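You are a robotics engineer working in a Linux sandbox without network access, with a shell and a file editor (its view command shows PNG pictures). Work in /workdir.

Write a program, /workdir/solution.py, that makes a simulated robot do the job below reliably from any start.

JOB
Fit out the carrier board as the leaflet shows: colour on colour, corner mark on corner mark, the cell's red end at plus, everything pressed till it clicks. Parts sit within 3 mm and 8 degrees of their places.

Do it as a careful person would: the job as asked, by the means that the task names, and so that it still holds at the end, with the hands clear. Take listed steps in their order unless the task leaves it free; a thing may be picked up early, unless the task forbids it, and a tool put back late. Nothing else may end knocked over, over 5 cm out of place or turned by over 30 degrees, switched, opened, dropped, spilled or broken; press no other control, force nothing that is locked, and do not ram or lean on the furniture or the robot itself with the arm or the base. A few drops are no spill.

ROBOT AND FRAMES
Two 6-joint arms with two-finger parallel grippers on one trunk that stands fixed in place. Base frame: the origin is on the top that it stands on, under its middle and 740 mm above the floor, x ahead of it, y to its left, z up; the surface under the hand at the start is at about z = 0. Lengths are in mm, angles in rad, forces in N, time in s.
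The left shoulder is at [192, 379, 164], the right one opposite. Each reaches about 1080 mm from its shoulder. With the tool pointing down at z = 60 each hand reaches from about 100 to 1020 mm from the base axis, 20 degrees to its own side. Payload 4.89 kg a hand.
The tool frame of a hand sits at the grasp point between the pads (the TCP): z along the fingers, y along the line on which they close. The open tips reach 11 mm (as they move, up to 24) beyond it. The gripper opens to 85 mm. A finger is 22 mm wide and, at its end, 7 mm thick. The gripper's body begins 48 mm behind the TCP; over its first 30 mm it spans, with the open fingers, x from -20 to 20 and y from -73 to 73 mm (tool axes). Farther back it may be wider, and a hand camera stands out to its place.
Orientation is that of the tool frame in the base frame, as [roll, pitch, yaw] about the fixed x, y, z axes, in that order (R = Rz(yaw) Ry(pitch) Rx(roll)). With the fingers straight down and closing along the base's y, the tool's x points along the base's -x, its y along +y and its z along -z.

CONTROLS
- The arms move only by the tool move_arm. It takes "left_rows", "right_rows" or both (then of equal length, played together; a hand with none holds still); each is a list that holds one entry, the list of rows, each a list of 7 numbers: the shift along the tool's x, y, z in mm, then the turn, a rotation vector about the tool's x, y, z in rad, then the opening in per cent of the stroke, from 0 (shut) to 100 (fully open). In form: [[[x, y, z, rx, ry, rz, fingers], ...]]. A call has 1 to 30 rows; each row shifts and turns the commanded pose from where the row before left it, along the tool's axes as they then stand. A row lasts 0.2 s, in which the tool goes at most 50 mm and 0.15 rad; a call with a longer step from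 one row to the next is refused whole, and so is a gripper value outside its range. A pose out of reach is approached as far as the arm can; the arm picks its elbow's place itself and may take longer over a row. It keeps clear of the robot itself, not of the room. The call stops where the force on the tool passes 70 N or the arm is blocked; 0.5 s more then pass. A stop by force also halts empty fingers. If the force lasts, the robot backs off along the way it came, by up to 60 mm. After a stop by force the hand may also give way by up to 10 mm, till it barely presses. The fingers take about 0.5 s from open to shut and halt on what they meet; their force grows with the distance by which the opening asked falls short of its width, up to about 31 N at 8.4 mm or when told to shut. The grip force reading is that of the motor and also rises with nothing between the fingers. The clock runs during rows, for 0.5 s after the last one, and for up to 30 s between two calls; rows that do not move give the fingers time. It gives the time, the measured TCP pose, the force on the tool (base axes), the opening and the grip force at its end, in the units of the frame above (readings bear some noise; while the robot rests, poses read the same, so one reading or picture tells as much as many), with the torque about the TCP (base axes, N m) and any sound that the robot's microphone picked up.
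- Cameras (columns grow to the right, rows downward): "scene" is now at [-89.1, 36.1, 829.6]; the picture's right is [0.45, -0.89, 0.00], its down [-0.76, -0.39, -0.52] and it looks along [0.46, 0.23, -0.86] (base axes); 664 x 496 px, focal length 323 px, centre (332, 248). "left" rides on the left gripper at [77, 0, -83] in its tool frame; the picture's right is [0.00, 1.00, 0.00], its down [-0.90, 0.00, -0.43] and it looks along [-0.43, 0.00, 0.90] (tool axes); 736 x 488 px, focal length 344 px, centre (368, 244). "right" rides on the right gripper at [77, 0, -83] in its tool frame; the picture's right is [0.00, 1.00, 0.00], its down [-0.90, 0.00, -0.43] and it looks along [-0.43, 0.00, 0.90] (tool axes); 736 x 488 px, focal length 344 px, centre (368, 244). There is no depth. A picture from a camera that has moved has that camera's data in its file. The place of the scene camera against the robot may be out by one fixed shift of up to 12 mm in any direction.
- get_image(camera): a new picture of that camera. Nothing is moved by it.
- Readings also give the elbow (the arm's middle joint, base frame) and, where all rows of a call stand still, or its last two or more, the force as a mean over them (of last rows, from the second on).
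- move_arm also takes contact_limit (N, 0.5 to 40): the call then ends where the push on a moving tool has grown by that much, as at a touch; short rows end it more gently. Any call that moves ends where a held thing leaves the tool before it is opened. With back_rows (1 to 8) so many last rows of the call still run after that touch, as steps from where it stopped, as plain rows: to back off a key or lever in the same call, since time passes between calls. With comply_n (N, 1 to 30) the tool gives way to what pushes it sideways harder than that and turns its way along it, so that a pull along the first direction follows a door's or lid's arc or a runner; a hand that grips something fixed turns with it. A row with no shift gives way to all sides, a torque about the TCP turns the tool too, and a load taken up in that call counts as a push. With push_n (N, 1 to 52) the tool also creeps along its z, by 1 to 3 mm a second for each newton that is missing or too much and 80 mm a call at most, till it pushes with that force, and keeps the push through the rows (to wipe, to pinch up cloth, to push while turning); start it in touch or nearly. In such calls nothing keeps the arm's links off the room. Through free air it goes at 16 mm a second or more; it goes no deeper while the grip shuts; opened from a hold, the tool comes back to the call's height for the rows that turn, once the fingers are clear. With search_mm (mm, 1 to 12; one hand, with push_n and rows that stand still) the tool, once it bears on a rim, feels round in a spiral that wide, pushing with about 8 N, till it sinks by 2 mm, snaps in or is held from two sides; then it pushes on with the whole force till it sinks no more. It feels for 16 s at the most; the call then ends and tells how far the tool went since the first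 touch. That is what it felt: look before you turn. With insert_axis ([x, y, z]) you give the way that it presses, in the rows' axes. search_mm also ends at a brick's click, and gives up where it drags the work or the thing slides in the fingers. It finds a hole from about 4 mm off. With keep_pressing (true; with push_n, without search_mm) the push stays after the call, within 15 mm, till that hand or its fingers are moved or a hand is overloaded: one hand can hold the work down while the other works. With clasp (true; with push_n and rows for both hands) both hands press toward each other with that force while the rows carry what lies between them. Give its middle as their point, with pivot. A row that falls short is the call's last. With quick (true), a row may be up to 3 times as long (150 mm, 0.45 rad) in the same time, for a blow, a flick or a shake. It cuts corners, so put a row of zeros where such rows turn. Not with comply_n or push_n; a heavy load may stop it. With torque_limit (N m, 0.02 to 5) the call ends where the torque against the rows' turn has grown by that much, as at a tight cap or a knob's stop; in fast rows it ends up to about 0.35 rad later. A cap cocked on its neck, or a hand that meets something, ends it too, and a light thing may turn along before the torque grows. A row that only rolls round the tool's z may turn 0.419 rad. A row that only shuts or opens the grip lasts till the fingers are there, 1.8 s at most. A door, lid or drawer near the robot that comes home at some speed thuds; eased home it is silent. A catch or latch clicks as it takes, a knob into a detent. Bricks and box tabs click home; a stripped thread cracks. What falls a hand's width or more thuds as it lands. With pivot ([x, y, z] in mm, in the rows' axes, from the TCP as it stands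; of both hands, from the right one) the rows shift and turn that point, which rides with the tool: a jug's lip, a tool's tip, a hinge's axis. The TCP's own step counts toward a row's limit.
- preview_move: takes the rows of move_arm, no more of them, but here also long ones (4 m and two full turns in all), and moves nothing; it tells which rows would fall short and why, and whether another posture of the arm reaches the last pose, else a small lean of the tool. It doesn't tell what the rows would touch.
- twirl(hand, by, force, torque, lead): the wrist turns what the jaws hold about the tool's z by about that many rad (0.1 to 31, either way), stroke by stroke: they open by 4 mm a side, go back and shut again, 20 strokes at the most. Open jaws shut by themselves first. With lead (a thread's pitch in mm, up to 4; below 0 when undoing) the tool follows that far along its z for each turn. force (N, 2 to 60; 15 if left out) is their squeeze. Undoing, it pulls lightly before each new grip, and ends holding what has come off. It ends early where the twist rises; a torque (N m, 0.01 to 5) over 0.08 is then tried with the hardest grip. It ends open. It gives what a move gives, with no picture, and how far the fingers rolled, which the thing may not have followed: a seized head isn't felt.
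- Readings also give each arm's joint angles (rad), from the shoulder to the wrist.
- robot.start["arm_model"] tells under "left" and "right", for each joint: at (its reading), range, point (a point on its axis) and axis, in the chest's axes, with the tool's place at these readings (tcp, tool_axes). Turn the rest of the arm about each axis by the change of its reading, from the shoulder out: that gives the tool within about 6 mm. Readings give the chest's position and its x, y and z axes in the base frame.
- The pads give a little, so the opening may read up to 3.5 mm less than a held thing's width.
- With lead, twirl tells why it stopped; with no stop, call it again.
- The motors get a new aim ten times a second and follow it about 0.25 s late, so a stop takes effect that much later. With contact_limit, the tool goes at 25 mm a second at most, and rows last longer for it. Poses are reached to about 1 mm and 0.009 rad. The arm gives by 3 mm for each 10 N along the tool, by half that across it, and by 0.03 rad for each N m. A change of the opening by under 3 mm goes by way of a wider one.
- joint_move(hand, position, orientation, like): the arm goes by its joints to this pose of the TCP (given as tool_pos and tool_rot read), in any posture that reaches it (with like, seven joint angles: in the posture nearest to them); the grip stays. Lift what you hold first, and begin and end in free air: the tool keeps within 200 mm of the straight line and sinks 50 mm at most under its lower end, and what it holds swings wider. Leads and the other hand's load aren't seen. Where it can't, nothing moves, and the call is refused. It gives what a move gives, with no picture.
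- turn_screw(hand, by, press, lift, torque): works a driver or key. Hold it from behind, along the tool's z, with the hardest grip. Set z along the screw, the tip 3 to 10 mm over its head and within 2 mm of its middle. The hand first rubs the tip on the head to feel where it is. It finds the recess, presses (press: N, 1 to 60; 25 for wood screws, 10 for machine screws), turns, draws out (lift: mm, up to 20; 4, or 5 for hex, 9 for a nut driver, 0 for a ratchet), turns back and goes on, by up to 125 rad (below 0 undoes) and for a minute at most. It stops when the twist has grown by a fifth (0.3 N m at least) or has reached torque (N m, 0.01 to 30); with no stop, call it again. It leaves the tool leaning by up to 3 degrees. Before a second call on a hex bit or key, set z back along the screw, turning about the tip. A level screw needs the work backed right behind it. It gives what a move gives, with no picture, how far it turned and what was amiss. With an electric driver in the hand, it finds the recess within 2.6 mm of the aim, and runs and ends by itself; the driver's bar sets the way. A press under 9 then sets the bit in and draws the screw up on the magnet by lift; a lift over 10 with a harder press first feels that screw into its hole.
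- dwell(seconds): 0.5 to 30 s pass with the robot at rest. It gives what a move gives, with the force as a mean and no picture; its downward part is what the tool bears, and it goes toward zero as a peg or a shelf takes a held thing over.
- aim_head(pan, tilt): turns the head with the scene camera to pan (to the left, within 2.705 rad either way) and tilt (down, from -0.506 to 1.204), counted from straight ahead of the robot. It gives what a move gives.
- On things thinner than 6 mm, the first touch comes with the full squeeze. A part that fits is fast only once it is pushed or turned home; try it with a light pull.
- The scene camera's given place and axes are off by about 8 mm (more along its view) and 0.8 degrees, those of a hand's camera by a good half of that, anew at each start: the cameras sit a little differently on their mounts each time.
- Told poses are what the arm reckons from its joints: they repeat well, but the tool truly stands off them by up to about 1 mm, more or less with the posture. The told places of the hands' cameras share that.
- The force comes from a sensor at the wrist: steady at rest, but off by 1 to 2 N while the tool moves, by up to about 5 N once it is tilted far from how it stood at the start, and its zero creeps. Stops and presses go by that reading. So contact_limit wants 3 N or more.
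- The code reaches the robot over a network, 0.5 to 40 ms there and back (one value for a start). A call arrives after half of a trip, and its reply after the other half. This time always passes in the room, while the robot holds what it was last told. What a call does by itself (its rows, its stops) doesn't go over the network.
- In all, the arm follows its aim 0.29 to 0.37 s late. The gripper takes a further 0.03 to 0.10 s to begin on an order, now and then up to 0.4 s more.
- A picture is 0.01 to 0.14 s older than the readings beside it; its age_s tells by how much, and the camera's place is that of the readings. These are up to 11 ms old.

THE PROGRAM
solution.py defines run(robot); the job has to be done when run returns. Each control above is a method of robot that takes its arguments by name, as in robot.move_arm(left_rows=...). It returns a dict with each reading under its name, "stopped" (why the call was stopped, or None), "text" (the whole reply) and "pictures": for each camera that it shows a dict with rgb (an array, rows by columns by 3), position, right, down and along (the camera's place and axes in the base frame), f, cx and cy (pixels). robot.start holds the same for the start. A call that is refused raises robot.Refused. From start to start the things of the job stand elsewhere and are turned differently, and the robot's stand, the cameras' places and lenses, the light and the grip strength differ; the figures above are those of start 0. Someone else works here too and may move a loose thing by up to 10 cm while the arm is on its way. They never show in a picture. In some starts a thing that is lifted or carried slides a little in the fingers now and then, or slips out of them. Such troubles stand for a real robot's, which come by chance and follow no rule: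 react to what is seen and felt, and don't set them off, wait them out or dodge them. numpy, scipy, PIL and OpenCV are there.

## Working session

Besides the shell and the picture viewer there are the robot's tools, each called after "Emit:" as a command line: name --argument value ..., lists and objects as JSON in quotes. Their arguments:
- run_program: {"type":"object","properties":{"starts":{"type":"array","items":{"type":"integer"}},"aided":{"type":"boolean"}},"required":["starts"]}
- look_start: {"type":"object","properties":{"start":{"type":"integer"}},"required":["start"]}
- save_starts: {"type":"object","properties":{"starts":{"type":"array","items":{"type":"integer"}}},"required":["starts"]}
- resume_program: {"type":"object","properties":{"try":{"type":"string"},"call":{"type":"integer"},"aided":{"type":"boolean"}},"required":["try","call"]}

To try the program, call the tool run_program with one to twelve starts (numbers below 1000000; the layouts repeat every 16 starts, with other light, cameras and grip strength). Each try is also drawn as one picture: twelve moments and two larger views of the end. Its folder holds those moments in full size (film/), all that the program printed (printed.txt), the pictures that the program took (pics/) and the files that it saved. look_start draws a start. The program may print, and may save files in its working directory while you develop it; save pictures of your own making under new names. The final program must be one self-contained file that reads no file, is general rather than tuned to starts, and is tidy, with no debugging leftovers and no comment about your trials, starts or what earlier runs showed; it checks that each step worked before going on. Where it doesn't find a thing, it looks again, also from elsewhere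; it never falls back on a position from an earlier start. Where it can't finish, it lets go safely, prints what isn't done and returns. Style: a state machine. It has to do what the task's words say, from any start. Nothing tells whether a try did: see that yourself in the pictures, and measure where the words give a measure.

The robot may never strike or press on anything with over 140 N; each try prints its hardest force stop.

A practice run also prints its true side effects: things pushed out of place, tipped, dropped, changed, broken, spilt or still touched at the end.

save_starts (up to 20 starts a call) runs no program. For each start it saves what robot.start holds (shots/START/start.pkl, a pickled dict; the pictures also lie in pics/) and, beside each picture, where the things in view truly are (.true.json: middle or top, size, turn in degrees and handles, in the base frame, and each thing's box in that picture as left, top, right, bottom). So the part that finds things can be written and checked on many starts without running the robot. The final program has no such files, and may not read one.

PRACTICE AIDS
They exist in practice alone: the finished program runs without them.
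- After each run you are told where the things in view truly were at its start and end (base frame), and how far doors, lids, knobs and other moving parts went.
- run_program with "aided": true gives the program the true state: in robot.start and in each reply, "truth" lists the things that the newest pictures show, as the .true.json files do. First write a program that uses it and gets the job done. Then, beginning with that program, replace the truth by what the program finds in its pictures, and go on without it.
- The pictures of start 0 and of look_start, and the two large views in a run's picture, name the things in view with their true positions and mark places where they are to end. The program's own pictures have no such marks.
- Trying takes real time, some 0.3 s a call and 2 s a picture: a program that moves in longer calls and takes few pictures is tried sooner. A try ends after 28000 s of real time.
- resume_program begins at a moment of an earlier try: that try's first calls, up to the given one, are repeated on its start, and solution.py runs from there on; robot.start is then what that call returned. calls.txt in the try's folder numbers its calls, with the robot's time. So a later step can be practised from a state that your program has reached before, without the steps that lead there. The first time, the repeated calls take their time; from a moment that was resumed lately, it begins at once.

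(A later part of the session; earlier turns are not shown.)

```bash
cd /workdir && cat src/50_table.py
```

```text
# ---------------------------------------------------------------------------------------------
# What is known about the table
# ---------------------------------------------------------------------------------------------

SURE = 0.4      # the agreement from which a sighting is believed


@dataclass(eq=False)
class Sighting:
    kind: Kind
    pose: Pose
    score: float

    @property
    def centre(self):
        return self.pose(self.kind.shape.centre)


def peaks(values, plane, least):
    """The points of a grid at which the values peak, the highest first."""
    tops = (values >= cv2.dilate(values, np.ones((13, 13), np.uint8))) & (values > least)
    return plane[tops][np.argsort(-values[tops])]


class Table:
    """Where the leaflet, the board, the trays and the loose parts were last seen."""

    def __init__(self):
        self.leaflet = None
        self.board = None
        self.trays = []
        self.sightings = []
        self.fitted = []
        self.board_shape = board_shape(self.fitted)

    def mark_fitted(self, step):
        self.fitted.append(step)
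        self.board_shape = board_shape(self.fitted)

    def wanted(self):
        return list(dict.fromkeys(step[0] for step in STEPS if step not in self.fitted))

    def over_board(self, points, margin=0):
        return (abs(self.board.local(points))[..., :2] < self.board_shape.high[:2] + margin).all(-1)

    def floor_at(self, point):
        if self.over_board(point):
            return BOARD_TOP
        in_tray = any((abs(tray.local(point))[:2] < TRAY.high[:2]).all() for tray in self.trays)
        return TRAY_FLOOR if in_tray else 0.0

    def on_floor(self, point):
        return np.array([point[0], point[1], self.floor_at(point)])

    def surroundings(self, point, radius=90, apart=()):
        """Everything solid near a point, as one Solid; without the sightings apart."""
        prisms = [EASEL.placed(self.leaflet)]
        if self.over_board(point, radius):
            prisms += self.board_shape.placed(self.board)
        for tray in self.trays:
            prisms += TRAY.placed(tray)
        for sighting in self.sightings:
            if sighting not in apart and sighting.score > 0.8 * SURE:
                prisms += sighting.kind.shape.placed(sighting.pose)
        near = [prism for prism in prisms if prism.distance(point) < radius]
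        return Solid([box(0, 0, 5000, 5000, -50, 0, 'grey'), *near])

    def open_ground(self, view, points):
        """Which points a view shows that are neither under the board nor behind the leaflet or the wall."""
        eye = view.camera.p
        screens = Solid([prism.placed(self.leaflet) for prism in (EASEL, *WALLS)]
                        + [box(0, 0, 290, 186, 0, BOARD_TOP, 'resist').placed(self.board)])
        return view.shows(points) & (screens.cast(eye, points)[0] > norm(points - eye))

    def blots(self, view):
        """Spots on the board that do not show the paint that belongs there, or a lighter green than its own."""
        local = grid(np.arange(-138, 139, 2.0), np.arange(-86, 87, 2.0), 8)
        plane, eye = self.board(local), self.board.local(view.camera.p)
        paints = np.array([self.board_shape.cast(eye, row)[1] for row in local])
        colours, odd = view.sample(view.project(plane), 1.0), np.zeros(paints.shape)
        for paint in np.unique(self.board_shape.paint):
            odd[paints == paint] = 1 - likeness(colours[paints == paint], paint)
        bare, green = paints == self.board_shape.paint[0], np.clip(colours[..., 1], 1, 255)
        usual = cv2.medianBlur(np.where(bare, green, np.median(green[bare])).astype(np.uint8), 31)
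        odd = np.maximum(odd, bare * np.clip(3 * (green / usual - 1.05), 0, 1))
        return peaks(cv2.GaussianBlur(odd * view.shows(plane), (0, 0), 2), plane, 0.4)[:16]

    def specks(self, view, around, radius):
        """Spots near a point that stand out from the plain ground about them."""
        span = np.arange(-radius, radius + 1, 2.0)
        plane = grid(around[0] + span, around[1] + span, 10)
        colours = view.sample(view.project(plane), 1.0)
        ground = cv2.medianBlur(np.clip(colours, 0, 255).astype(np.uint8), 41).astype(np.float32)
        sight = plane - view.camera.p
        usable = self.open_ground(view, plane) & (norm(sight[..., :2]) < -1.4 * sight[..., 2])
        odd = cv2.GaussianBlur(norm(colours - ground) / (norm(ground) + 30) * usable, (0, 0), 1.8)
        return peaks(odd * usable, plane, 0.07)[:45]

    def scan(self, view, around, radius, kinds=None, tumbled=False):
        """Note the loose parts that a view shows near a point."""
        span = np.linspace(-1, 1, 21)
        blots = [blot for blot in self.blots(view) if norm(blot - around) < radius] if tumbled else []
        for speck in [*self.specks(view, around, radius), *blots]:
            for kind in kinds or self.wanted():
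                shape = kind.shape
                colours = view.sample(view.project(speck + grid(span, span) * shape.radius))
                if likeness(colours, shape.paint[0]).mean() < (0.01 if tumbled else 0.08):
                    continue
                rotations, keep = (all_rotations(shape), 6) if tumbled else (upright_rotations(shape), 2)
                hits = search(shape, [view], self.on_floor(speck), 0.6 * shape.radius + 7, rotations, keep)
                if hits[0][0] > 0.6:
                    score, pose = best_fit(shape, [view], [pose for _, pose in hits], RESTING, (3, 2))
                    self.note(Sighting(kind, pose, score))

    def is_loose(self, sighting):
        """Whether a sighting can be of a loose part: not sunk in the board, nor one that is fitted already."""
        centre = self.board.local(sighting.centre)
        twins = [norm(centre[:2] - (x, y)) for kind, x, y in self.fitted if kind is sighting.kind]
        return min(twins, default=np.inf) > 14 and not (centre[2] < 1 and self.over_board(sighting.centre, -3))

    def is_fixture(self, sighting, views):
        """Whether a sighting is only of the board itself: the edges that the part would hide are there to be seen."""
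        def support(view):
            board = refine(self.board_shape, self.board, [view], slack((3, 3, 0.1), (0.002, 0.002, 0.01)), (4, 2),
                           lambda points: norm(points - sighting.centre) < 100)
            behind = Outline(near, board, view, lambda points: part.cast(view.camera.p, points)[0] < np.inf)
            return behind.support(board)

        part, centre = Solid(sighting.kind.shape.placed(sighting.pose)), self.board.local(sighting.centre)
        if not self.over_board(sighting.centre):
            return False
        near = Shape([prism for prism in self.board_shape.prisms if prism.distance(centre) < 50])
        return np.mean([support(view) for view in views]) > 0.45

    def is_piece(self, sighting):
        """Whether a sighting is only a piece of a larger part, as the cell's red end looks like a cap."""
        larger = [other for other in self.sightings if other.kind.shape.radius > sighting.kind.shape.radius]
        return any(other.score > max(SURE, 0.9 * sighting.score)
                   and other.kind.shape.distance(other.pose.local(sighting.centre)) < 1 for other in larger)

    def note(self, new):
        """Keep a sighting, unless a better one explains the same spot."""
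        def rivals(old):
            gap = norm((old.centre - new.centre)[:2])
            return gap < max(old.kind.shape.radius, new.kind.shape.radius) * 0.6

        if new.score > 0.5 * SURE and self.is_loose(new):
            same = [old for old in self.sightings if old.kind is new.kind and rivals(old)]
            if all(old.score < new.score for old in same):
                self.sightings = [old for old in self.sightings if old not in same] + [new]

    def forget(self, point, radius):
        self.sightings = [old for old in self.sightings if norm((old.centre - point)[:2]) > radius]


def identify(kind, views, around, reach):
    """Find how a part lies near a point of the ground, from two close views."""
    def guesses(rotations, keep):
        return [pose for view, perch in itertools.product(views, perches)
                for _, pose in search(shape, [view], around + Z * perch, reach, rotations, keep)]

    shape, flat, on_board = kind.shape, [], around[2] >= BOARD_TOP
    perches = (0, 7, 14) if on_board else (0,)      # it may lie on sockets or on other parts
    score, pose = best_fit(shape, views, guesses(upright_rotations(shape), 3), FREE)
    if score < 1.3 * SURE or pose.tilt > 0.15 or upside_down(shape, pose, views):
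        if shape.axis is Z:
            flat = guesses([np.eye(3), DOWN], 2) + guesses(turn(ALL_ROUND[:, None] * Z) @ turn(X * PI / 2), 4)
        score, pose = best_fit(shape, views, [pose, *flat, *guesses(all_rotations(shape), 8)], FREE, (9, 6, 3, 2))
        score, pose = best_fit(shape, views, [pose, pose @ Pose.flat(0, 0, 0, PI)], FREE, (3, 2))
    if pose.tilt < 0.2:
        level = pose.turned(swing(pose.R[:, 2], Z), pose(shape.centre))
        sight, drop = np.mean([view.camera.p for view in views], 0) - level.p, level.p[2] - around[2]
        flat.append(level.shifted(-sight * drop / sight[2]) if abs(drop) < 7 else level)
    if flat:
        flat_score, flat_pose = best_fit(shape, views, flat, UPRIGHT, (5, 3, 2))
        on_ground = 0 if pose.tilt < 0.06 else 0.8 if shape.axis is Z else 0.96
        if flat_score > score * (0.96 if on_board else on_ground):
            score, pose = flat_score, flat_pose
    if upside_down(shape, pose, views):
        pose = pose.turned(turn(pose.R[:, 0] * PI), pose(shape.centre))
    return Sighting(kind, pose, score)


def upside_down(shape, pose, views):
    """Whether a knob's or cap's bore, a dark disc, is at the end that the pose takes for its top."""
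    circle, votes = np.column_stack([np.cos(ALL_ROUND), np.sin(ALL_ROUND), 0 * ALL_ROUND]), 0
    for view, (end, level) in itertools.product(views, ((1, shape.high[2]), (-1, 0))):
        facing = end * unit(pose.local(view.camera.p) - Z * level)[2]
        rings = pose(np.array([1.4, 2.2, 4.6, 5.4])[:, None, None] * circle + Z * level)
        if facing > 0.1 and view.shows(rings).all():
            inner, outer = np.split(norm(view.sample(view.project(rings), 0.4)) + 10, 2)
            shade = 1 - np.percentile(inner, 25) / np.percentile(outer, 30)
            votes += end * np.clip(shade - 0.08, -0.08, 0.16) * (facing - 0.1)
    return shape.axis is Z and votes > 0


def seating(kind, home, view, clicked):
    """How a part sits in its socket: its outline's support, and its pose. A module may sit askew, high or low."""
    low, high = [home], [home @ Pose(p=Z * (kind.rest - kind.seat))]
    if kind.spread:
        low += [home @ Pose(turn(0.17 * axis), Z * 1.5) for axis in (X, -X, Y, -Y)]
        high += [high[0] @ Pose(turn(X * rock)) for rock in (-0.3, 0.3, -0.55, 0.55)]
    freedom, fits = slack((0.2, 0.35, 1), (0.1, 0.06, 0.015), home.R), []
    for guess, bonus in zip(low + high, [0.15] + [0.1] * (len(low) - 1) + [0] * len(high)):
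        part = refine(kind.shape, guess, [view], freedom, (5, 3, 2))
        fits.append((Outline(kind.shape, part, view).support(part) + bonus * clicked, part))
    return max(fits, key=lambda fit: fit[0])


def landmarks(shape, board, view, half=22, reach=24):
    """Match a drawing of each part's place with a view. Gives those places on the board, and their pixels."""
    eye, span = board.local(view.camera.p), np.arange(-half - reach, half + reach + 1)
    places, pixels = [], []
    for _, x, y in STEPS:
        plane = grid(x + span, y + span)
        inner = plane[reach:-reach, reach:-reach]
        if view.shows(board(inner)).mean() > 0.7:
            drawn = cv2.GaussianBlur(PAINT_RGB[shape.cast(eye, inner)[1]], (0, 0), 0.8)
            seen = view.project(board(plane))
            scores = cv2.matchTemplate(view.sample(seen), drawn, cv2.TM_CCOEFF_NORMED)
            _, score, _, (column, row) = cv2.minMaxLoc(scores)
            if score > 0.5:
                places.append((x, y, 0))
                pixels.append(seen[row + half, column + half])
    return np.reshape(places, (-1, 3)), np.reshape(pixels, (-1, 2))


def locate_board(shape, board, view, freedom, use=None):
    """The board as one view shows it, from a guess that may be 20 mm out: its outline's support, and its pose."""
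    def fit(guess):
        pose = refine(shape, guess, [view], freedom, (8, 4, 2), use)
        return Outline(shape, pose, view).support(pose), pose

    def moved(step):
        return board.turned(turn(step[3:]), board.p).shifted(step[:3])

    def misses(step):
        return np.append(view.project(moved(step)(places)) - pixels, freedom @ step)

    first = fit(board)
    if first[0] > 0.62:
        return first
    (places, pixels), step = landmarks(shape, board, view), np.zeros(6)
    for loss in ('soft_l1', 'cauchy'):
        step = least_squares(misses, step, loss=loss, f_scale=2, x_scale='jac').x
    return max(first, fit(moved(step)), key=lambda found: found[0])


def calibrate(shape, views, board):
    """Learn a hand camera's mount and colour balance from views of the board. Gives the board's pose."""
    lens = views[0].lens
    corners = grid([-130, 130], [-80, 80]).reshape(-1, 3)

    def unpack(values):
        return Pose(turn(values[3:6]), values[:3]), Pose.flat(*values[6:8], BOARD_TOP, values[8])

    def misses(values):
        mount, place = unpack(values)
        return np.ravel([(view.told @ mount)(points) - place(corners) for view, points in zip(views, seen)])

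    for _ in range(2):
        seen = [view.camera.local(locate_board(shape, board, view, slack(10, 0.02))[1](corners)) for view in views]
        start = np.concatenate([lens.mount.p, rotvec(lens.mount.R), board.p[:2], [board.yaw]])
        lens.mount, board = unpack(least_squares(misses, start, loss='cauchy', x_scale='jac').x)
    marks = board([prism.top.mean(0) for prism in shape.prisms if len(prism.top) == 3])
    colours = np.vstack([view.sample(view.project(marks)[None], 0.3)[0][view.shows(marks)] for view in views])
    lens.balance = neutral_balance(colours / lens.balance)
    return board


# ---------------------------------------------------------------------------------------------
# Grasps
# ---------------------------------------------------------------------------------------------

SQUEEZE = 5.0       # how much less than a part's width the fingers are asked for while carrying


@dataclass
class Grasp:
    hand: Pose      # the tool in the part's frame
    width: float
    lean: float     # of the tool from the part's upright, about the line on which the fingers close
    cost: float = 0
    lack: float = 0     # how much deeper the fingers would have to go for a fair hold


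@dataclass
class Stance:
    """A pose of a part at which an arm can hold it."""
    part: Pose
    roll: float     # of the wrist
    opening: float  # for which the fingers have room there
    cost: float


@dataclass
class Plan:
    arm: Arm
    grasp: Grasp
    pick: Pose      # the part as it lies
    opening: float  # of the fingers on their way to it
    goal: Pose      # the part as it is let go: on the board in the board's frame, else in the robot's
    direct: bool    # whether it goes on the board, or is only set down to be taken anew
    cost: float


def bite(shape, hand, tip):
    """What fingers that reach so far close on: its middle and width, and how far it lies within both pads."""
    points = hand.local(shape.points)
    inside, across = np.minimum(11 - abs(points[:, 0]), tip - points[:, 2]), points[:, 1]
    low, high = across.min(where=inside > -1, initial=0), across.max(where=inside > -1, initial=0)
    touched = [points[(abs(across - side) < 0.2) & (inside > 1), ::2] for side in (low, high)]
    if not all(len(side) and np.ptp(side, axis=0).max() > 2.5 for side in touched):
        return 0, 0, 0
    return (low + high) / 2, round(high - low), min(inside[abs(across - side) < 0.2].max() for side in (low, high))


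@functools.lru_cache(maxsize=None)
def grasps(kind, upright):
    """Ways to hold a part, the best first: those in which it can be fitted, or else any by which it can be moved."""
    shape, found = kind.shape, []
    frames = [turn(Z * quarter * PI / 2) @ DOWN for quarter in range(1 if shape.axis is Z else 4)]
    leans, offsets, depths = (0, 12, 22), (0, 4, 6, 7.5, 13, 20), kind.depths
    if not upright:
        frames += [] if kind.spread or shape.axis is X else [frame @ turn(X * PI / 2) for frame in frames]
        leans, offsets = range(0, 181, 15), np.linspace(0, min(1.3 * shape.radius, 21), 8)
        depths = np.arange(8, -4.1, -1.5)
    leans, offsets = np.radians(both_ways(leans)), both_ways(offsets)
    for frame, lean, offset, depth in itertools.product(frames, leans, offsets, depths):
        rotation = frame @ turn(Y * lean)
        tips = Pose(rotation, Z * kind.hold - rotation @ (offset, 0, -depth))
        middle, width, within = bite(shape, tips, 0)
        if within > 1.2 and width > SQUEEZE:
            risk = np.interp(within, (1.2, 2.4, 3.9, 5.5, 7, 11), (28, 11, 2, 0.7, 0.2, 0))
            found.append(Grasp(tips.shifted(rotation @ (0, middle, -finger_reach(width))), width, lean,
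                               risk + 3 * abs(lean) * upright + 0.2 * abs(offset), 1.5 * max(0, 2.9 - within)))
    return sorted(found, key=lambda grasp: grasp.cost)


def both_ways(values):
    return sorted({sign * value for value in values for sign in (1, -1)}, key=abs)


def alike(shape, pose):
    """The poses that a shape cannot be told apart in."""
    axis, centre = pose.R @ (Z if shape.axis is None else shape.axis), pose(shape.centre)
    level = np.cross(Z, axis)
    if shape.axis is not None and norm(level) > 0.02:
        spin = np.arctan2(np.cross(pose.R[:, 1], level) @ axis, pose.R[:, 1] @ level)
        pose = pose.turned(turn(axis * spin), centre)
    return [pose.turned(turn(axis * spin), centre) for spin in shape.spins]


def finger_room(solid, tool, width, opening):
    """The least gap between the hand and the things about, as the fingers close."""
    hand = hand_shape(width, opening)
    points = tool(hand.points)
    points = points[points[:, 2] < max(CLUTTER_TOP, points[:, 2].min() + 3)]
    return min(solid.distance(points).min(), hand.distance(tool.local(solid.corners)).min())


def leavings(kind, grasp):
    """Poses in which a held part can be left at the origin, with their costs: best upright, else on its side."""
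    leans = np.radians(both_ways((0, 15, 30, 45, 55)))
    rotations = turn(leans[:, None] * Y) @ DOWN @ grasp.hand.R.T
    tilts, topple = np.arccos(np.clip(rotations[:, 2, 2], -1, 1)), 1.65 if kind.spread else 1.9
    foot = (rotations[:, 2] @ kind.shape.points.T).min(1)
    tips = (rotations[:, 2] @ grasp.hand(fingertips(grasp.width)).T).min(1)
    hover = np.maximum(0.5, foot - tips + 2.5)
    costs = (1.5 * abs(leans) + 0.5 * hover + 3 * np.minimum(tilts, topple) + 8 * (tilts > 0.6) + 15 * (tilts > topple)
             + 50 * (hover > 9))
    for index in np.argsort(costs):
        middle = rotations[index] @ kind.shape.centre
        yield costs[index], Pose(rotations[index], (-middle[0], -middle[1], hover[index] - foot[index]))


class Planner:
    """Chooses the arm and the grasp for a part, and where to let go of it."""

    def __init__(self, workspace, table):
        self.workspace, self.table = workspace, table
        self.tried = []     # the tool poses in which the present part has been taken or set in so far
        self.misses = 0     # how often the fingers have failed to get it where it lies now

    def staleness(self, tool):
        """A cost for being like what has been tried before."""
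        cost = 0
        for old in self.tried:
            gap, angle = norm(tool.p - old.p), norm(rotvec(old.R.T @ tool.R))
            cost += 2 * (gap < 12 and abs(tool.R[:, 1] @ old.R[:, 1]) > 0.85)
            cost += 3 * np.exp(-(gap / 8) ** 2 - (angle / 0.2) ** 2)
        return cost

    def stances(self, arm, parts, grasp, solid, gaps, least):
        """Those poses of a part at which the arm can hold it so, with room for the fingers in the solid."""
        def promising(tool):
            return tool.R[2, 2] < -0.33 and abs(tool.R[2, 1]) < 0.72 and solid.distance(tool(tips)).min() > least

        tips = fingertips(grasp.width)
        parts = [part for part in parts if promising(part @ grasp.hand)]
        if not parts:
            return []
        tools = [part @ grasp.hand for part in parts]
        hovers = [tool.shifted(self.workspace.approach(tool) * 50) for tool in tools]
        room = np.minimum(*(self.workspace.clearance(arm, poses, -9, grasp.width + 2 * gaps[0])
                            for poses in (tools, hovers)))
        found = []
        for part, tool, spare, roll in zip(parts, tools, room, arm.rolls(tools)):
            if spare > 0:
                fit, gap = max((min(finger_room(solid, tool, grasp.width, grasp.width + 2 * gap), gap - 1), gap)
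                               for gap in gaps)
                if fit > least:
                    cramped = max(0, 25 - spare) / 12 + 0.3 * (1 + len(self.tried)) * max(0, 10 - spare)
                    cost = ((1.5 + 4 * self.misses) * max(0, 2.5 - fit) + cramped + 2 * max(0, abs(roll) - 2.6)
                            + 2 * norm(tool.R[:2, 2]) + 10 * max(0, tool.R[2, 2] + 0.68) + self.staleness(tool))
                    found.append(Stance(part, roll, grasp.width + 2 * gap, cost))
        return found

    def picks(self, arm, sighting, grasp, solid):
        return self.stances(arm, alike(sighting.kind.shape, sighting.pose), grasp, solid, (4, 2.4, 1.5), 0.3)

    def direct(self, sighting, step, near_arm):
        """The best plan that takes a part from where it lies to its place on the board, or None."""
        kind, x, y = step
        board, best = self.table.board, None
        site = board @ Pose.flat(x, y, kind.rest - 0.5)
        here = self.table.surroundings(sighting.centre, apart=[sighting])
        there = self.table.surroundings(site.p, apart=self.table.sightings)
        for grasp, arm in itertools.product(grasps(kind, True), self.workspace.arms):
            if grasp.cost > (best.cost if best else 7):
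                break
            picks = self.picks(arm, sighting, grasp, here)
            seats = self.stances(arm, alike(kind.shape, site), grasp, there, (3.5,), 0) if picks else []
            for pick, seat in itertools.product(picks, seats):
                cost = grasp.cost + pick.cost + 0.3 * seat.cost + 0.15 * abs(pick.roll - seat.roll)
                cost += arm is not near_arm
                if best is None or cost < best.cost:
                    goal = Pose(board.R.T @ seat.part.R, (x, y, kind.seat))
                    best = Plan(arm, grasp, pick.part, pick.opening, goal, True, cost)
        return best

    def free_spot(self, arm, sighting):
        """A clear piece of ground near a part that this arm reaches, and if it can be, the other one too."""
        table = self.table
        spots = table.leaflet(grid(np.arange(-500, 501, 20), np.arange(-560, -150, 20)).reshape(-1, 3))
        robot = np.vstack([MAST[:1]] + [each.pedestal[:1] for each in self.workspace.arms])
        room = np.minimum(table.surroundings(spots.mean(0), 1000).distance(spots + Z * 60),
                          (norm(spots[:, None] - robot[:, :3]) - robot[:, 3]).min(1) - 60)
        standing = Solid([prism for prism in table.surroundings(spots.mean(0), 1000, [sighting]).prisms
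                          if max(prism.top[:, 2].max(), prism.bottom[:, 2].max()) > TRAY_FLOOR + 1])
        room = np.minimum(room, standing.distance(spots + Z * 6))
        strain = [np.maximum(0, abs(norm((spots - each.shoulder)[:, :2]) - 560) - 230)
                  for each in (arm, self.workspace.other(arm))]
        cost = 40 * np.maximum(0, 55 - room) + 20 * strain[0] + 5 * strain[1] + norm(spots - sighting.centre)
        if sighting.kind.shape.axis is not None:    # a tray keeps it from rolling away
            cost += [400 * (table.floor_at(spot) != TRAY_FLOOR) for spot in spots]
        return table.on_floor(spots[cost.argmin()])

    def set_down(self, arm, kind, grasp, spot, solid):
        """Stances in which to leave a held part at a spot, as nearly upright as the hand allows."""
        for price, pose in leavings(kind, grasp):
            parts = [Pose.flat(*spot, step * PI / 6) @ pose for step in range(12)]
            found = self.stances(arm, parts, grasp, solid, (3.5,), 0.3)
            if found:
                return [replace(stance, cost=stance.cost + price) for stance in found]
        return []

    def aside(self, arm, held, grasp):
        """A pose on free ground in which to leave a held part, or None."""
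        spot = self.free_spot(arm, held)
        rests = self.set_down(arm, held.kind, grasp, spot, self.table.surroundings(spot, 170))
        return min(rests, key=lambda rest: rest.cost).part if rests else None

    def roundabout(self, sighting):
        """The best plan that only moves a part to free ground, and rights it as far as it can, or None."""
        def least_cost(grasp):
            """The more often the fingers have missed the part, the more it matters that they come from above."""
            sink = max(-rotations[:, 2] @ grasp.hand.R[:, 2])
            return grasp.cost + 12 * self.misses * (1 - sink) if sink > 0.33 else np.inf

        kind, best = sighting.kind, None
        rotations = np.array([pose.R for pose in alike(kind.shape, sighting.pose)])
        options = [(cost + next(leavings(kind, grasp))[0], cost, grasp) for grasp in grasps(kind, False)
                   if (cost := least_cost(grasp)) < np.inf]
        here = self.table.surroundings(sighting.centre, 170, [sighting])
        for arm in self.workspace.arms:
            spot = self.free_spot(arm, sighting)
            there = self.table.surroundings(spot, 170, [sighting])
            for bound, base, grasp in sorted(options, key=lambda option: option[0]):
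                if best and bound + 4 > best.cost:
                    break
                picks = [pick for pick in self.picks(arm, sighting, grasp, here)
                         if not best or bound + pick.cost < best.cost]
                rests = self.set_down(arm, kind, grasp, spot, there) if picks else []
                for pick, rest in itertools.product(picks, rests):
                    cost = base + pick.cost + rest.cost + 0.15 * abs(pick.roll - rest.roll)
                    if best is None or cost < best.cost:
                        best = Plan(arm, grasp, pick.part, pick.opening, rest.part, False, cost)
        return best

    def thumb(self, step, near_arm, along):
        """An arm and a tool pose with the fingertips on top of a part that is home, so far along it."""
        kind, x, y = step
        top = self.table.board @ Pose.flat(x, y + along, kind.seat + kind.deck)
        tops = [top @ Pose.flat(0, 0, 0, yaw) for yaw in np.arange(0, 8, 4 if kind.spread else 1) * PI / 4]
        solid, options = self.table.surroundings(top.p, apart=self.table.sightings), []
        for lean, arm in itertools.product(np.radians([0, 3, -3, 6, -6, 12, -12, 22, -22]), self.workspace.arms):
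            rotation = DOWN @ turn(Z * PI / 2) @ turn(Y * lean)
            hand = Pose(rotation, -rotation @ (-11 * np.sign(lean), 0, finger_reach(kind.spread)))
            for stance in self.stances(arm, tops, Grasp(hand, kind.spread, lean), solid, (1.5,), -1):
                bother = 0.5 * abs(stance.roll - arm.rolls([arm.pose])[0]) + 2 * (arm is not near_arm)
                options.append((stance.cost + bother + 60 * abs(lean), arm, stance.part @ hand))
        if not options:
            raise Trouble(f'no hand can press on the {kind.name}')
        return min(options, key=lambda option: option[0])[1:]
```

```bash
cd /workdir && cat src/40_arms.py
```

```text
# ---------------------------------------------------------------------------------------------
# The arms
# ---------------------------------------------------------------------------------------------

SHOULDER_HEIGHT, UPPER_ARM, FOREARM, WRIST_LINK, TOOL_LENGTH = 164.0, 425.0, 392.2, 100.0, 242.0
UPPER_ARM_SIDE, FOREARM_SIDE, TOOL_SIDE = 138.0, 7.0, 134.0     # inward from the plane through the base's axis
STROKE = 85.0
ROLL_LIMIT = 2.98
GIVE = 0.35             # of the arm, for each newton with which it presses
CAMERA_IN_TOOL = Pose(turn(Y * -0.445) @ np.column_stack([Y, -X, Z]), (77, 0, -83))
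CLUTTER_TOP = 43.0      # nothing on the board or in the trays stands higher

# The robot is modelled as balls (x, y, z, radius); these are the head's mast.
MAST = np.array([[0, 0, 0, 64], [0, 0, 50, 62], [0, 0, 120, 55], [12, 0, 190, 55]]
                + [[35 - 0.26 * z, 0, z, 36] for z in range(240, 860, 40)], float)
# Balls in the tool's frame that the robot itself keeps off its upper arm (the first two) and its pedestals (the last).
HAND_GUARD = np.array([[0, -40, -35, 67], [0, 40, -35, 67], [0, 0, 0, 41]], float)
DOWN = np.diag([1.0, -1.0, -1.0])


class Trouble(Exception):
    """A step did not go as planned."""


def ball_gap(a, b):
    """The least gap between two sets of balls, each (..., count, 4)."""
    a, b = a[..., :, None, :], b[..., None, :, :]
    return (norm(a[..., :3] - b[..., :3]) - a[..., 3] - b[..., 3]).min((-1, -2))


def behind_balls(eye, points, balls):
    """Which points the balls hide from the eye."""
    sight, centres = points - eye, balls[:, :3] - eye
    along = np.clip(unit(sight) @ centres.T, 0, norm(sight)[..., None])
    nearest = dot(centres, centres) - 2 * along * (unit(sight) @ centres.T) + along ** 2
    return (nearest < balls[:, 3] ** 2).any(-1)


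class Posture:
    """How an arm stands, elbow up, for a batch of TCP places and directions of the fingers."""

    def __init__(self, arm, places, directions):
        self.arm, self.places, self.directions = arm, places, directions
        self.wrist = places - TOOL_LENGTH * directions
        east, north, _ = (self.wrist - arm.shoulder).T
        radius = np.maximum(np.hypot(east, north), TOOL_SIDE + 1)
        self.heading = wrap(np.arctan2(north, east) + arm.sign * np.arcsin(TOOL_SIDE / radius))
        ahead = np.column_stack([np.cos(self.heading), np.sin(self.heading), 0 * radius])
        self.inward = arm.sign * np.cross(ahead, Z)
        self.link = unit(arm.sign * np.cross(self.inward, directions))
        self.knuckle = self.wrist - WRIST_LINK * self.link - TOOL_SIDE * self.inward
        out, up = dot(self.knuckle - arm.shoulder, ahead), self.knuckle[:, 2] - SHOULDER_HEIGHT
        self.stretch = np.hypot(out, up)
        cosine = (UPPER_ARM ** 2 + self.stretch ** 2 - FOREARM ** 2) / (2 * UPPER_ARM * self.stretch)
        rake = np.arctan2(out, up) - np.arccos(np.clip(cosine, -1, 1))
        self.elbow = arm.shoulder + UPPER_ARM * (np.sin(rake)[:, None] * ahead + np.cos(rake)[:, None] * Z)
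        self.valid = ((radius > 165) & (abs(self.heading) < 2.9) & (self.stretch > 156) & (self.stretch < 808)
                      & (rake > -1.5) & (abs(dot(self.inward, directions)) < 0.9))

    def rolls(self, rotations):
        """The last joint's angles for these orientations of the tool."""
        x = rotations[:, :, 0]
        return np.arctan2(dot(x, np.cross(self.link, self.directions)), -dot(x, self.link))

    def rotations(self, rolls):
        x = np.sin(rolls)[:, None] * np.cross(self.link, self.directions) - np.cos(rolls)[:, None] * self.link
        return np.stack([x, np.cross(self.directions, x), self.directions], -1)

    def links(self):
        """Balls round the shoulder and upper arm, and round the rest of the arm down to the wrist."""
        def chain(a, a_side, b, b_side, count, radius):
            share = np.linspace(0, 1, count)[:, None]
            centres = (a + a_side * self.inward)[:, None] * (1 - share) + (b + b_side * self.inward)[:, None] * share
            return np.concatenate([centres, np.full((*centres.shape[:2], 1), radius)], -1)

        shoulder, elbow, knuckle, wrist = self.arm.shoulder, self.elbow, self.knuckle, self.wrist
        upper = [chain(shoulder, 0, shoulder, 150, 4, 72),
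                 chain(shoulder, UPPER_ARM_SIDE, elbow, UPPER_ARM_SIDE, 9, 56)]
        lower = [chain(elbow, 150, elbow, 0, 3, 72), chain(elbow, FOREARM_SIDE, knuckle, FOREARM_SIDE, 8, 50),
                 chain(knuckle, 0, knuckle, TOOL_SIDE, 3, 56), chain(wrist, 0, wrist + 90 * self.directions, 0, 3, 54)]
        return np.concatenate(upper, 1), np.concatenate(lower, 1)


class Arm:
    """One arm with its hand and camera."""

    def __init__(self, robot, side):
        self.robot, self.side, self.reading = robot, side, robot.start
        self.sign = 1 if side == 'left' else -1
        self.shoulder = np.append(robot.start['arm_model'][side]['point'][0][:2], SHOULDER_HEIGHT)
        self.pedestal = np.array([[*self.shoulder[:2], z, 82] for z in (0, 55, 110, 165)])
        self.lens = Lens()
        self.opening = STROKE           # the opening asked for
        self.load = np.zeros((0, 3))    # corners of the held part, in the tool's frame
        self.aim = self.pose.p          # where the TCP has been told to be; it follows that in steps of 1 mm
        self.clicked = False

    @property
    def pose(self):
        angles = self.reading[self.side + '_tool_rot']
        return Pose(Rotation.from_euler('xyz', angles).as_matrix(), self.reading[self.side + '_tool_pos'])

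    @property
    def force(self):
        return np.array(self.reading[self.side + '_force'])

    @property
    def width(self):
        return self.reading[self.side + '_grip_width']

    def posture(self, poses):
        return Posture(self, np.array([pose.p for pose in poses]), np.array([pose.R[:, 2] for pose in poses]))

    def rolls(self, poses):
        return self.posture(poses).rolls(np.array([pose.R for pose in poses]))

    def hand_balls(self, poses, opening=None):
        """Balls round the gripper's body, the camera, the fingers and the held part, for each pose."""
        opening = max(self.opening, self.width) if opening is None else opening
        tip, half = finger_reach(min(opening, STROKE)), opening / 2
        balls = [(0, 0, -120, 46), (0, 0, -85, 44), (82, 0, -94, 34), (55, 0, -130, 25)]
        for side in (-1, 1):
            balls += [(0, side * 48, -62, 30), (0, side * (half + 20), tip - 60, 28),
                      (0, side * (half + 7), tip - 35, 16), (0, side * (half + 6), tip - 14, 15)]
        balls = np.array(balls + [(*corner, 0) for corner in self.load], float)
        return np.array([np.column_stack([pose(balls[:, :3]), balls[:, 3]]) for pose in poses])

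    def balls(self, poses):
        return np.concatenate([*self.posture(poses).links(), self.hand_balls(poses)], 1)

    @property
    def body(self):
        return self.balls([self.pose])[0]

    def line(self, start, end, pace):
        """Poses along a straight move, at most pace mm apart, that do not roll the wrist through its stop."""
        rolls, lean = self.rolls([start, end]), rotvec(swing(start.R[:, 2], end.R[:, 2]))
        swept = np.ptp(rolls) + norm(lean) + 1.5 * np.ptp(self.posture([start, end]).heading)
        count = int(max(norm(end.p - start.p) / pace, swept / 0.135)) + 1
        share = np.arange(1, count + 1)[:, None] / count
        posture = Posture(self, start.p + share * (end.p - start.p), turn(share * lean) @ start.R[:, 2])
        return list(map(Pose, posture.rotations(rolls[0] + share[:, 0] * (rolls[1] - rolls[0])), posture.places))

    def rows(self, poses):
        """The rows of move_arm that lead from the present pose through the given ones."""
        rows, before = [], Pose(self.pose.R, self.aim)
        for pose in poses:
            spin = rotvec(before.R.T @ pose.R)
            count = int(norm(spin) / 0.149) + 1
            for k in range(count):
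                shift = (pose.p - before.p) / count @ before.R @ turn(spin * k / count)
                rows.append([*map(float, shift), *map(float, spin / count), float(self.opening / STROKE * 100)])
            before = pose
        return rows

    def can_follow(self, poses, onward=()):
        """Whether the robot, by its own account, gets along a path and then on through a few more poses."""
        rows, before = [], self.pose
        for pose in [*poses[::-1][::len(poses) // (30 - len(onward)) + 1][::-1], *onward]:
            step = before.inverse @ pose
            rows.append([*map(float, step.p), *map(float, rotvec(step.R)), float(self.opening / STROKE * 100)])
            before = pose
        return 'fall short' not in self.robot.preview_move(**{self.side + '_rows': [rows]})['text']

    def follow(self, poses, rest=0, **options):
        """Move through poses, then rest for some rows. Gives why the move was stopped, or None."""
        rows, stopped = self.rows(poses + poses[-1:] * rest), None
        while rows and not stopped:
            self.reading, rows = self.robot.move_arm(**{self.side + '_rows': [rows[:30]]}, **options), rows[30:]
            self.clicked |= 'snap' in self.reading['text']
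            stopped = self.reading['stopped'] or ('out of reach' if 'out of reach' in self.reading['text'] else None)
        off = self.pose.p - poses[-1].p
        self.aim = poses[-1].p + off * (1 if stopped or norm(off) > 1.3 else 0.35)
        return stopped

    def slide(self, goal, pace, **options):
        stopped = self.follow(self.line(self.pose, goal, pace), **options)
        if stopped and 'left the tool' in stopped and not len(self.load):   # the fingers came off what they pressed
            stopped = self.follow(self.line(self.pose, goal, pace), **options)
        return stopped

    def grip(self, opening):
        self.opening = float(np.clip(opening, 0, STROKE))
        self.follow([Pose(self.pose.R, self.aim)], rest=2)

    def press(self, force, **options):
        """Bear straight down with a force; then ease off, giving way sideways as the arm unbends."""
        def bear(push, **manner):
            self.follow([Pose(self.pose.R, self.aim)], rest=5, push_n=float(push),
                        insert_axis=list(map(float, -self.pose.R[2])), **manner)
            return self.clicked

        if bear(force, **options) != bear(2, comply_n=1.5):     # what clicks only as the hand yields is not quite down
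            bear(force, comply_n=2)
            bear(2, comply_n=1.5)
        self.aim = self.pose.p - Z * GIVE * max(0, self.force[2])


class Workspace:
    """Both arms and what they have to keep clear of."""

    def __init__(self, robot):
        self.robot = robot
        self.arms = [Arm(robot, 'left'), Arm(robot, 'right')]
        self.furniture = self.berth = None

    def furnish(self, leaflet, berth):
        """Place the leaflet and the wall, and say how wide a berth to give them."""
        self.furniture, self.berth = Solid([prism.placed(leaflet) for prism in (EASEL, *WALLS)]), berth

    def other(self, arm):
        return self.arms[arm is self.arms[0]]

    def upward(self, tool):
        """The way out of the clutter, per mm of rise: straight up, but close to a pedestal back along the fingers."""
        cramped = min(norm((tool.p - arm.shoulder)[:2]) for arm in self.arms) < 145
        way = Z - cramped * tool.R[:, 2]
        return way / way[2]

    def approach(self, tool):
        """The direction from which the fingers come: from above, along their pads."""
        way, closing = self.upward(tool), tool.R[:, 1]
        return unit(way - closing * (way @ closing))

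    def clearance(self, arm, poses, deck=CLUTTER_TOP, opening=None):
        """Room to spare at each pose, the other arm's moving links aside; below zero where it cannot be."""
        posture = arm.posture(poses)
        (upper, lower), hand = posture.links(), arm.hand_balls(poses, opening)
        moving = np.concatenate([upper[:, 4:], lower, hand], 1)
        guard = np.array([np.column_stack([pose(HAND_GUARD[:, :3]), HAND_GUARD[:, 3]]) for pose in poses])
        room = np.min([(self.furniture.distance(moving[..., :3]) - moving[..., 3]).min(1) - self.berth,
                       ball_gap(moving, np.vstack([MAST, self.other(arm).pedestal])) - 8,
                       ball_gap(hand, arm.pedestal) - 8, ball_gap(hand, upper) - 10,
                       ball_gap(guard[:, :2], upper[:, 4:]), ball_gap(guard[:, :2], upper[:, :4]) + 28,
                       ball_gap(guard[:, 2:], np.vstack([each.pedestal for each in self.arms])),
                       ball_gap(lower[:, -3:], upper) - 35, ball_gap(hand, lower[:, :11])], 0)
        free = posture.valid & (abs(arm.rolls(poses)) < ROLL_LIMIT) & ((hand[..., 2] - hand[..., 3]).min(1) > deck)
        return np.where(free & ((lower[..., 2] - lower[..., 3]).min(1) > CLUTTER_TOP), room, -np.inf)

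    def routes(self, arm, goal, pace, obstacle=None):
        """Clear paths to a pose: the straight one, then detours that have room, the shorter ones first."""
        start = arm.pose
        hands = arm.hand_balls([start, goal])
        shortfall = np.maximum(0, CLUTTER_TOP + 2 - (hands[..., 2] - hands[..., 3]).min(1))
        first, last = start.shifted(Z * shortfall[0]), goal.shifted(Z * shortfall[1])

        def room(poses):
            spare = self.clearance(arm, poses)
            return spare if obstacle is None else np.minimum(spare, ball_gap(arm.balls(poses), obstacle) - 15)

        at_ends = np.nan_to_num(room([first, last]), neginf=0)
        for corners in self.detours(arm, first, last):
            path = [pose for a, b in itertools.pairwise([first, *corners, last]) for pose in arm.line(a, b, pace)]
            leeway = np.minimum(*(spare - 4 + 0.08 * norm(np.array([pose.p for pose in path]) - end.p)
                                  for spare, end in zip(at_ends, (first, last))))
            if (room(path) >= np.minimum(leeway, 10)).all():
                yield ((arm.line(start, first, pace) if shortfall[0] else []) + path
                       + (arm.line(last, goal, pace) if shortfall[1] else []))

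    @staticmethod
    def detours(arm, first, last):
        """Lists of poses to go by, the shorter ways first. At a corner the wrist makes its whole turn."""
        yield []
        span = np.array([-400, -250, -130, -50, 0, 50, 130, 250, 400])
        spots = np.vstack([(grid(span, span, rise) + hub).reshape(-1, 3) for rise in (0, 40, 150, 320)
                           for hub in (first.p, (first.p + last.p) / 2, last.p)])
        length = norm(spots - first.p) + norm(spots - last.p) + (4 if len(arm.load) else 0.2) * spots[:, 2]
        directions, rolls = np.array([first.R[:, 2], last.R[:, 2]]), arm.rolls([first, last])
        for spot in spots[np.argsort(length)]:
            posture = Posture(arm, np.array([spot, spot]), directions)
            if posture.valid.all():
                yield [Pose(rotation, spot) for rotation in posture.rotations(rolls)]

    def park(self, arm, keep_off, pace=45):
        """Swing an arm outward, to where it is well clear of the given balls. Gives whether it got there."""
        headings = arm.sign * np.arange(-1.6, 2.7, 0.2)
        places = np.array([arm.shoulder + (radius * np.cos(heading), radius * np.sin(heading), rise)
                           for heading in headings for radius in (340, 480) for rise in (60, 220)])
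        posture = Posture(arm, places, np.tile(-Z, (len(places), 1)))
        poses = list(map(Pose, posture.rotations(np.full(len(places), np.clip(arm.rolls([arm.pose]), -2, 2))), places))
        gap = np.array([ball_gap(balls, keep_off) for balls in arm.balls(poses)])
        cost = abs(arm.sign * posture.heading - 1.2) - np.minimum(gap, 80) / 40 + places[:, 2] / 1000
        usable = (gap > 20) & (self.clearance(arm, poses) > 15)
        for index in [index for index in np.argsort(cost) if usable[index]][:6]:
            paths = itertools.islice(self.routes(arm, poses[index], pace, self.other(arm).body), 0, 40, 4)
            path = next(filter(arm.can_follow, paths), None)
            if path and not arm.follow(path):
                return True
        return False

    def make_way(self, arm, poses, sight=None):
        """Get the other arm clear of this one at all these poses, and of its line of sight. Gives whether it is."""
        swept = arm.balls(poses[::-2]).reshape(-1, 4)
        if sight is not None:
            beam = np.linspace(poses[-1](CAMERA_IN_TOOL.p), sight, 10)
            swept = np.vstack([swept, np.column_stack([beam, np.zeros(10)])])
        return ball_gap(swept, self.other(arm).body) >= 18 or self.park(self.other(arm), swept)

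    def travel(self, arm, goal, pace=45, sight=None, onward=(), may_yield=True):
        """Bring a hand through free air to a pose from which it can go onward. Gives why it was stopped, or None."""
        for path in itertools.islice(self.routes(arm, goal, pace), 0, 48, 4):
            if not self.make_way(arm, path, sight):
                if may_yield and self.park(arm, self.other(arm).body, pace):    # it had the other one shut in
                    return self.travel(arm, goal, pace, sight, onward, may_yield=False)
                break
            if arm.can_follow(path, onward):
                return arm.follow(path, rest=2)
        raise Trouble(f'the {arm.side} arm finds no clear way')

    def viewpoints(self, arm, target, distance, spots):
        """Tool poses that show the target at one of these spots of the hand's picture, and a cost for each."""
        outward = unit((target - arm.shoulder) * (1, 1, 0))
        in_tool = CAMERA_IN_TOOL(unit(np.column_stack([spots, np.ones(len(spots))])) * distance)
        rotations = [swing(-Z, unit(lean * outward - Z)) @ turn(Z * step * PI / 8) @ DOWN
                     for lean in (0, -0.35, 0.35, 0.8) for step in range(16)]
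        poses = [Pose(rotation, target - rotation @ offset) for rotation in rotations for offset in in_tool]
        room = self.clearance(arm, poses)
        cost = 0.25 * abs(arm.rolls(poses) - arm.rolls([arm.pose])) + np.maximum(0, 30 - room) / 20
        fixed = np.vstack([MAST] + [each.pedestal for each in self.arms])
        options = []
        for pose, spare, price, links in zip(poses, room, cost, np.concatenate(arm.posture(poses).links(), 1)):
            beam = np.linspace(target + Z * 10, pose(CAMERA_IN_TOOL.p), 8)[1:]
            if (spare > 6 and ball_gap(np.column_stack([beam, np.zeros(7)]), np.vstack([fixed, links])) > 15
                    and self.furniture.distance(beam).min() > 5):
                options.append((price + 3 * norm(pose.R[:2, 2]) + norm(pose.p - arm.pose.p) / 1000, pose))
        return options

    def view(self, picture, lens, arm=None):
        """A picture as a View that knows what the robot hides in it."""
        view = View(picture, lens)
        height, width = view.hidden.shape
        eye = view.camera.p
        ground = view.ground(grid(np.arange(1.5, width, 4), np.arange(1.5, height, 4))[..., :2], 0)
        balls = [MAST] + [each.pedestal for each in self.arms]
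        balls += [np.concatenate(each.posture([each.pose]).links(), 1)[0] if each is arm else each.body
                  for each in self.arms]
        balls = np.vstack(balls) * (1, 1, 1, 0.92)
        hidden = behind_balls(eye, ground, balls[norm(balls[:, :3] - eye) > balls[:, 3] + (0 if arm else 150)])
        if arm:
            opening = round(arm.width)
            hidden |= hand_shape(opening, opening).cast(arm.pose.local(eye), arm.pose.local(ground))[1] != BACKGROUND
        view.hidden = cv2.resize(hidden.astype(np.uint8), (width, height), interpolation=cv2.INTER_NEAREST)
        return view

    def look(self, arm):
        return self.view(self.robot.get_image(camera=arm.side)['pictures'][arm.side], arm.lens, arm)

    def look_from(self, arm, options, target):
        """Take a picture from the cheapest of the viewpoints that the arm gets to."""
        for _, pose in sorted(options, key=lambda option: option[0])[:30:6]:
            try:
                if not self.travel(arm, pose, sight=target):
                    return self.look(arm)
            except Trouble:
                continue
        raise Trouble(f'the {arm.side} camera finds no place to look from')
```

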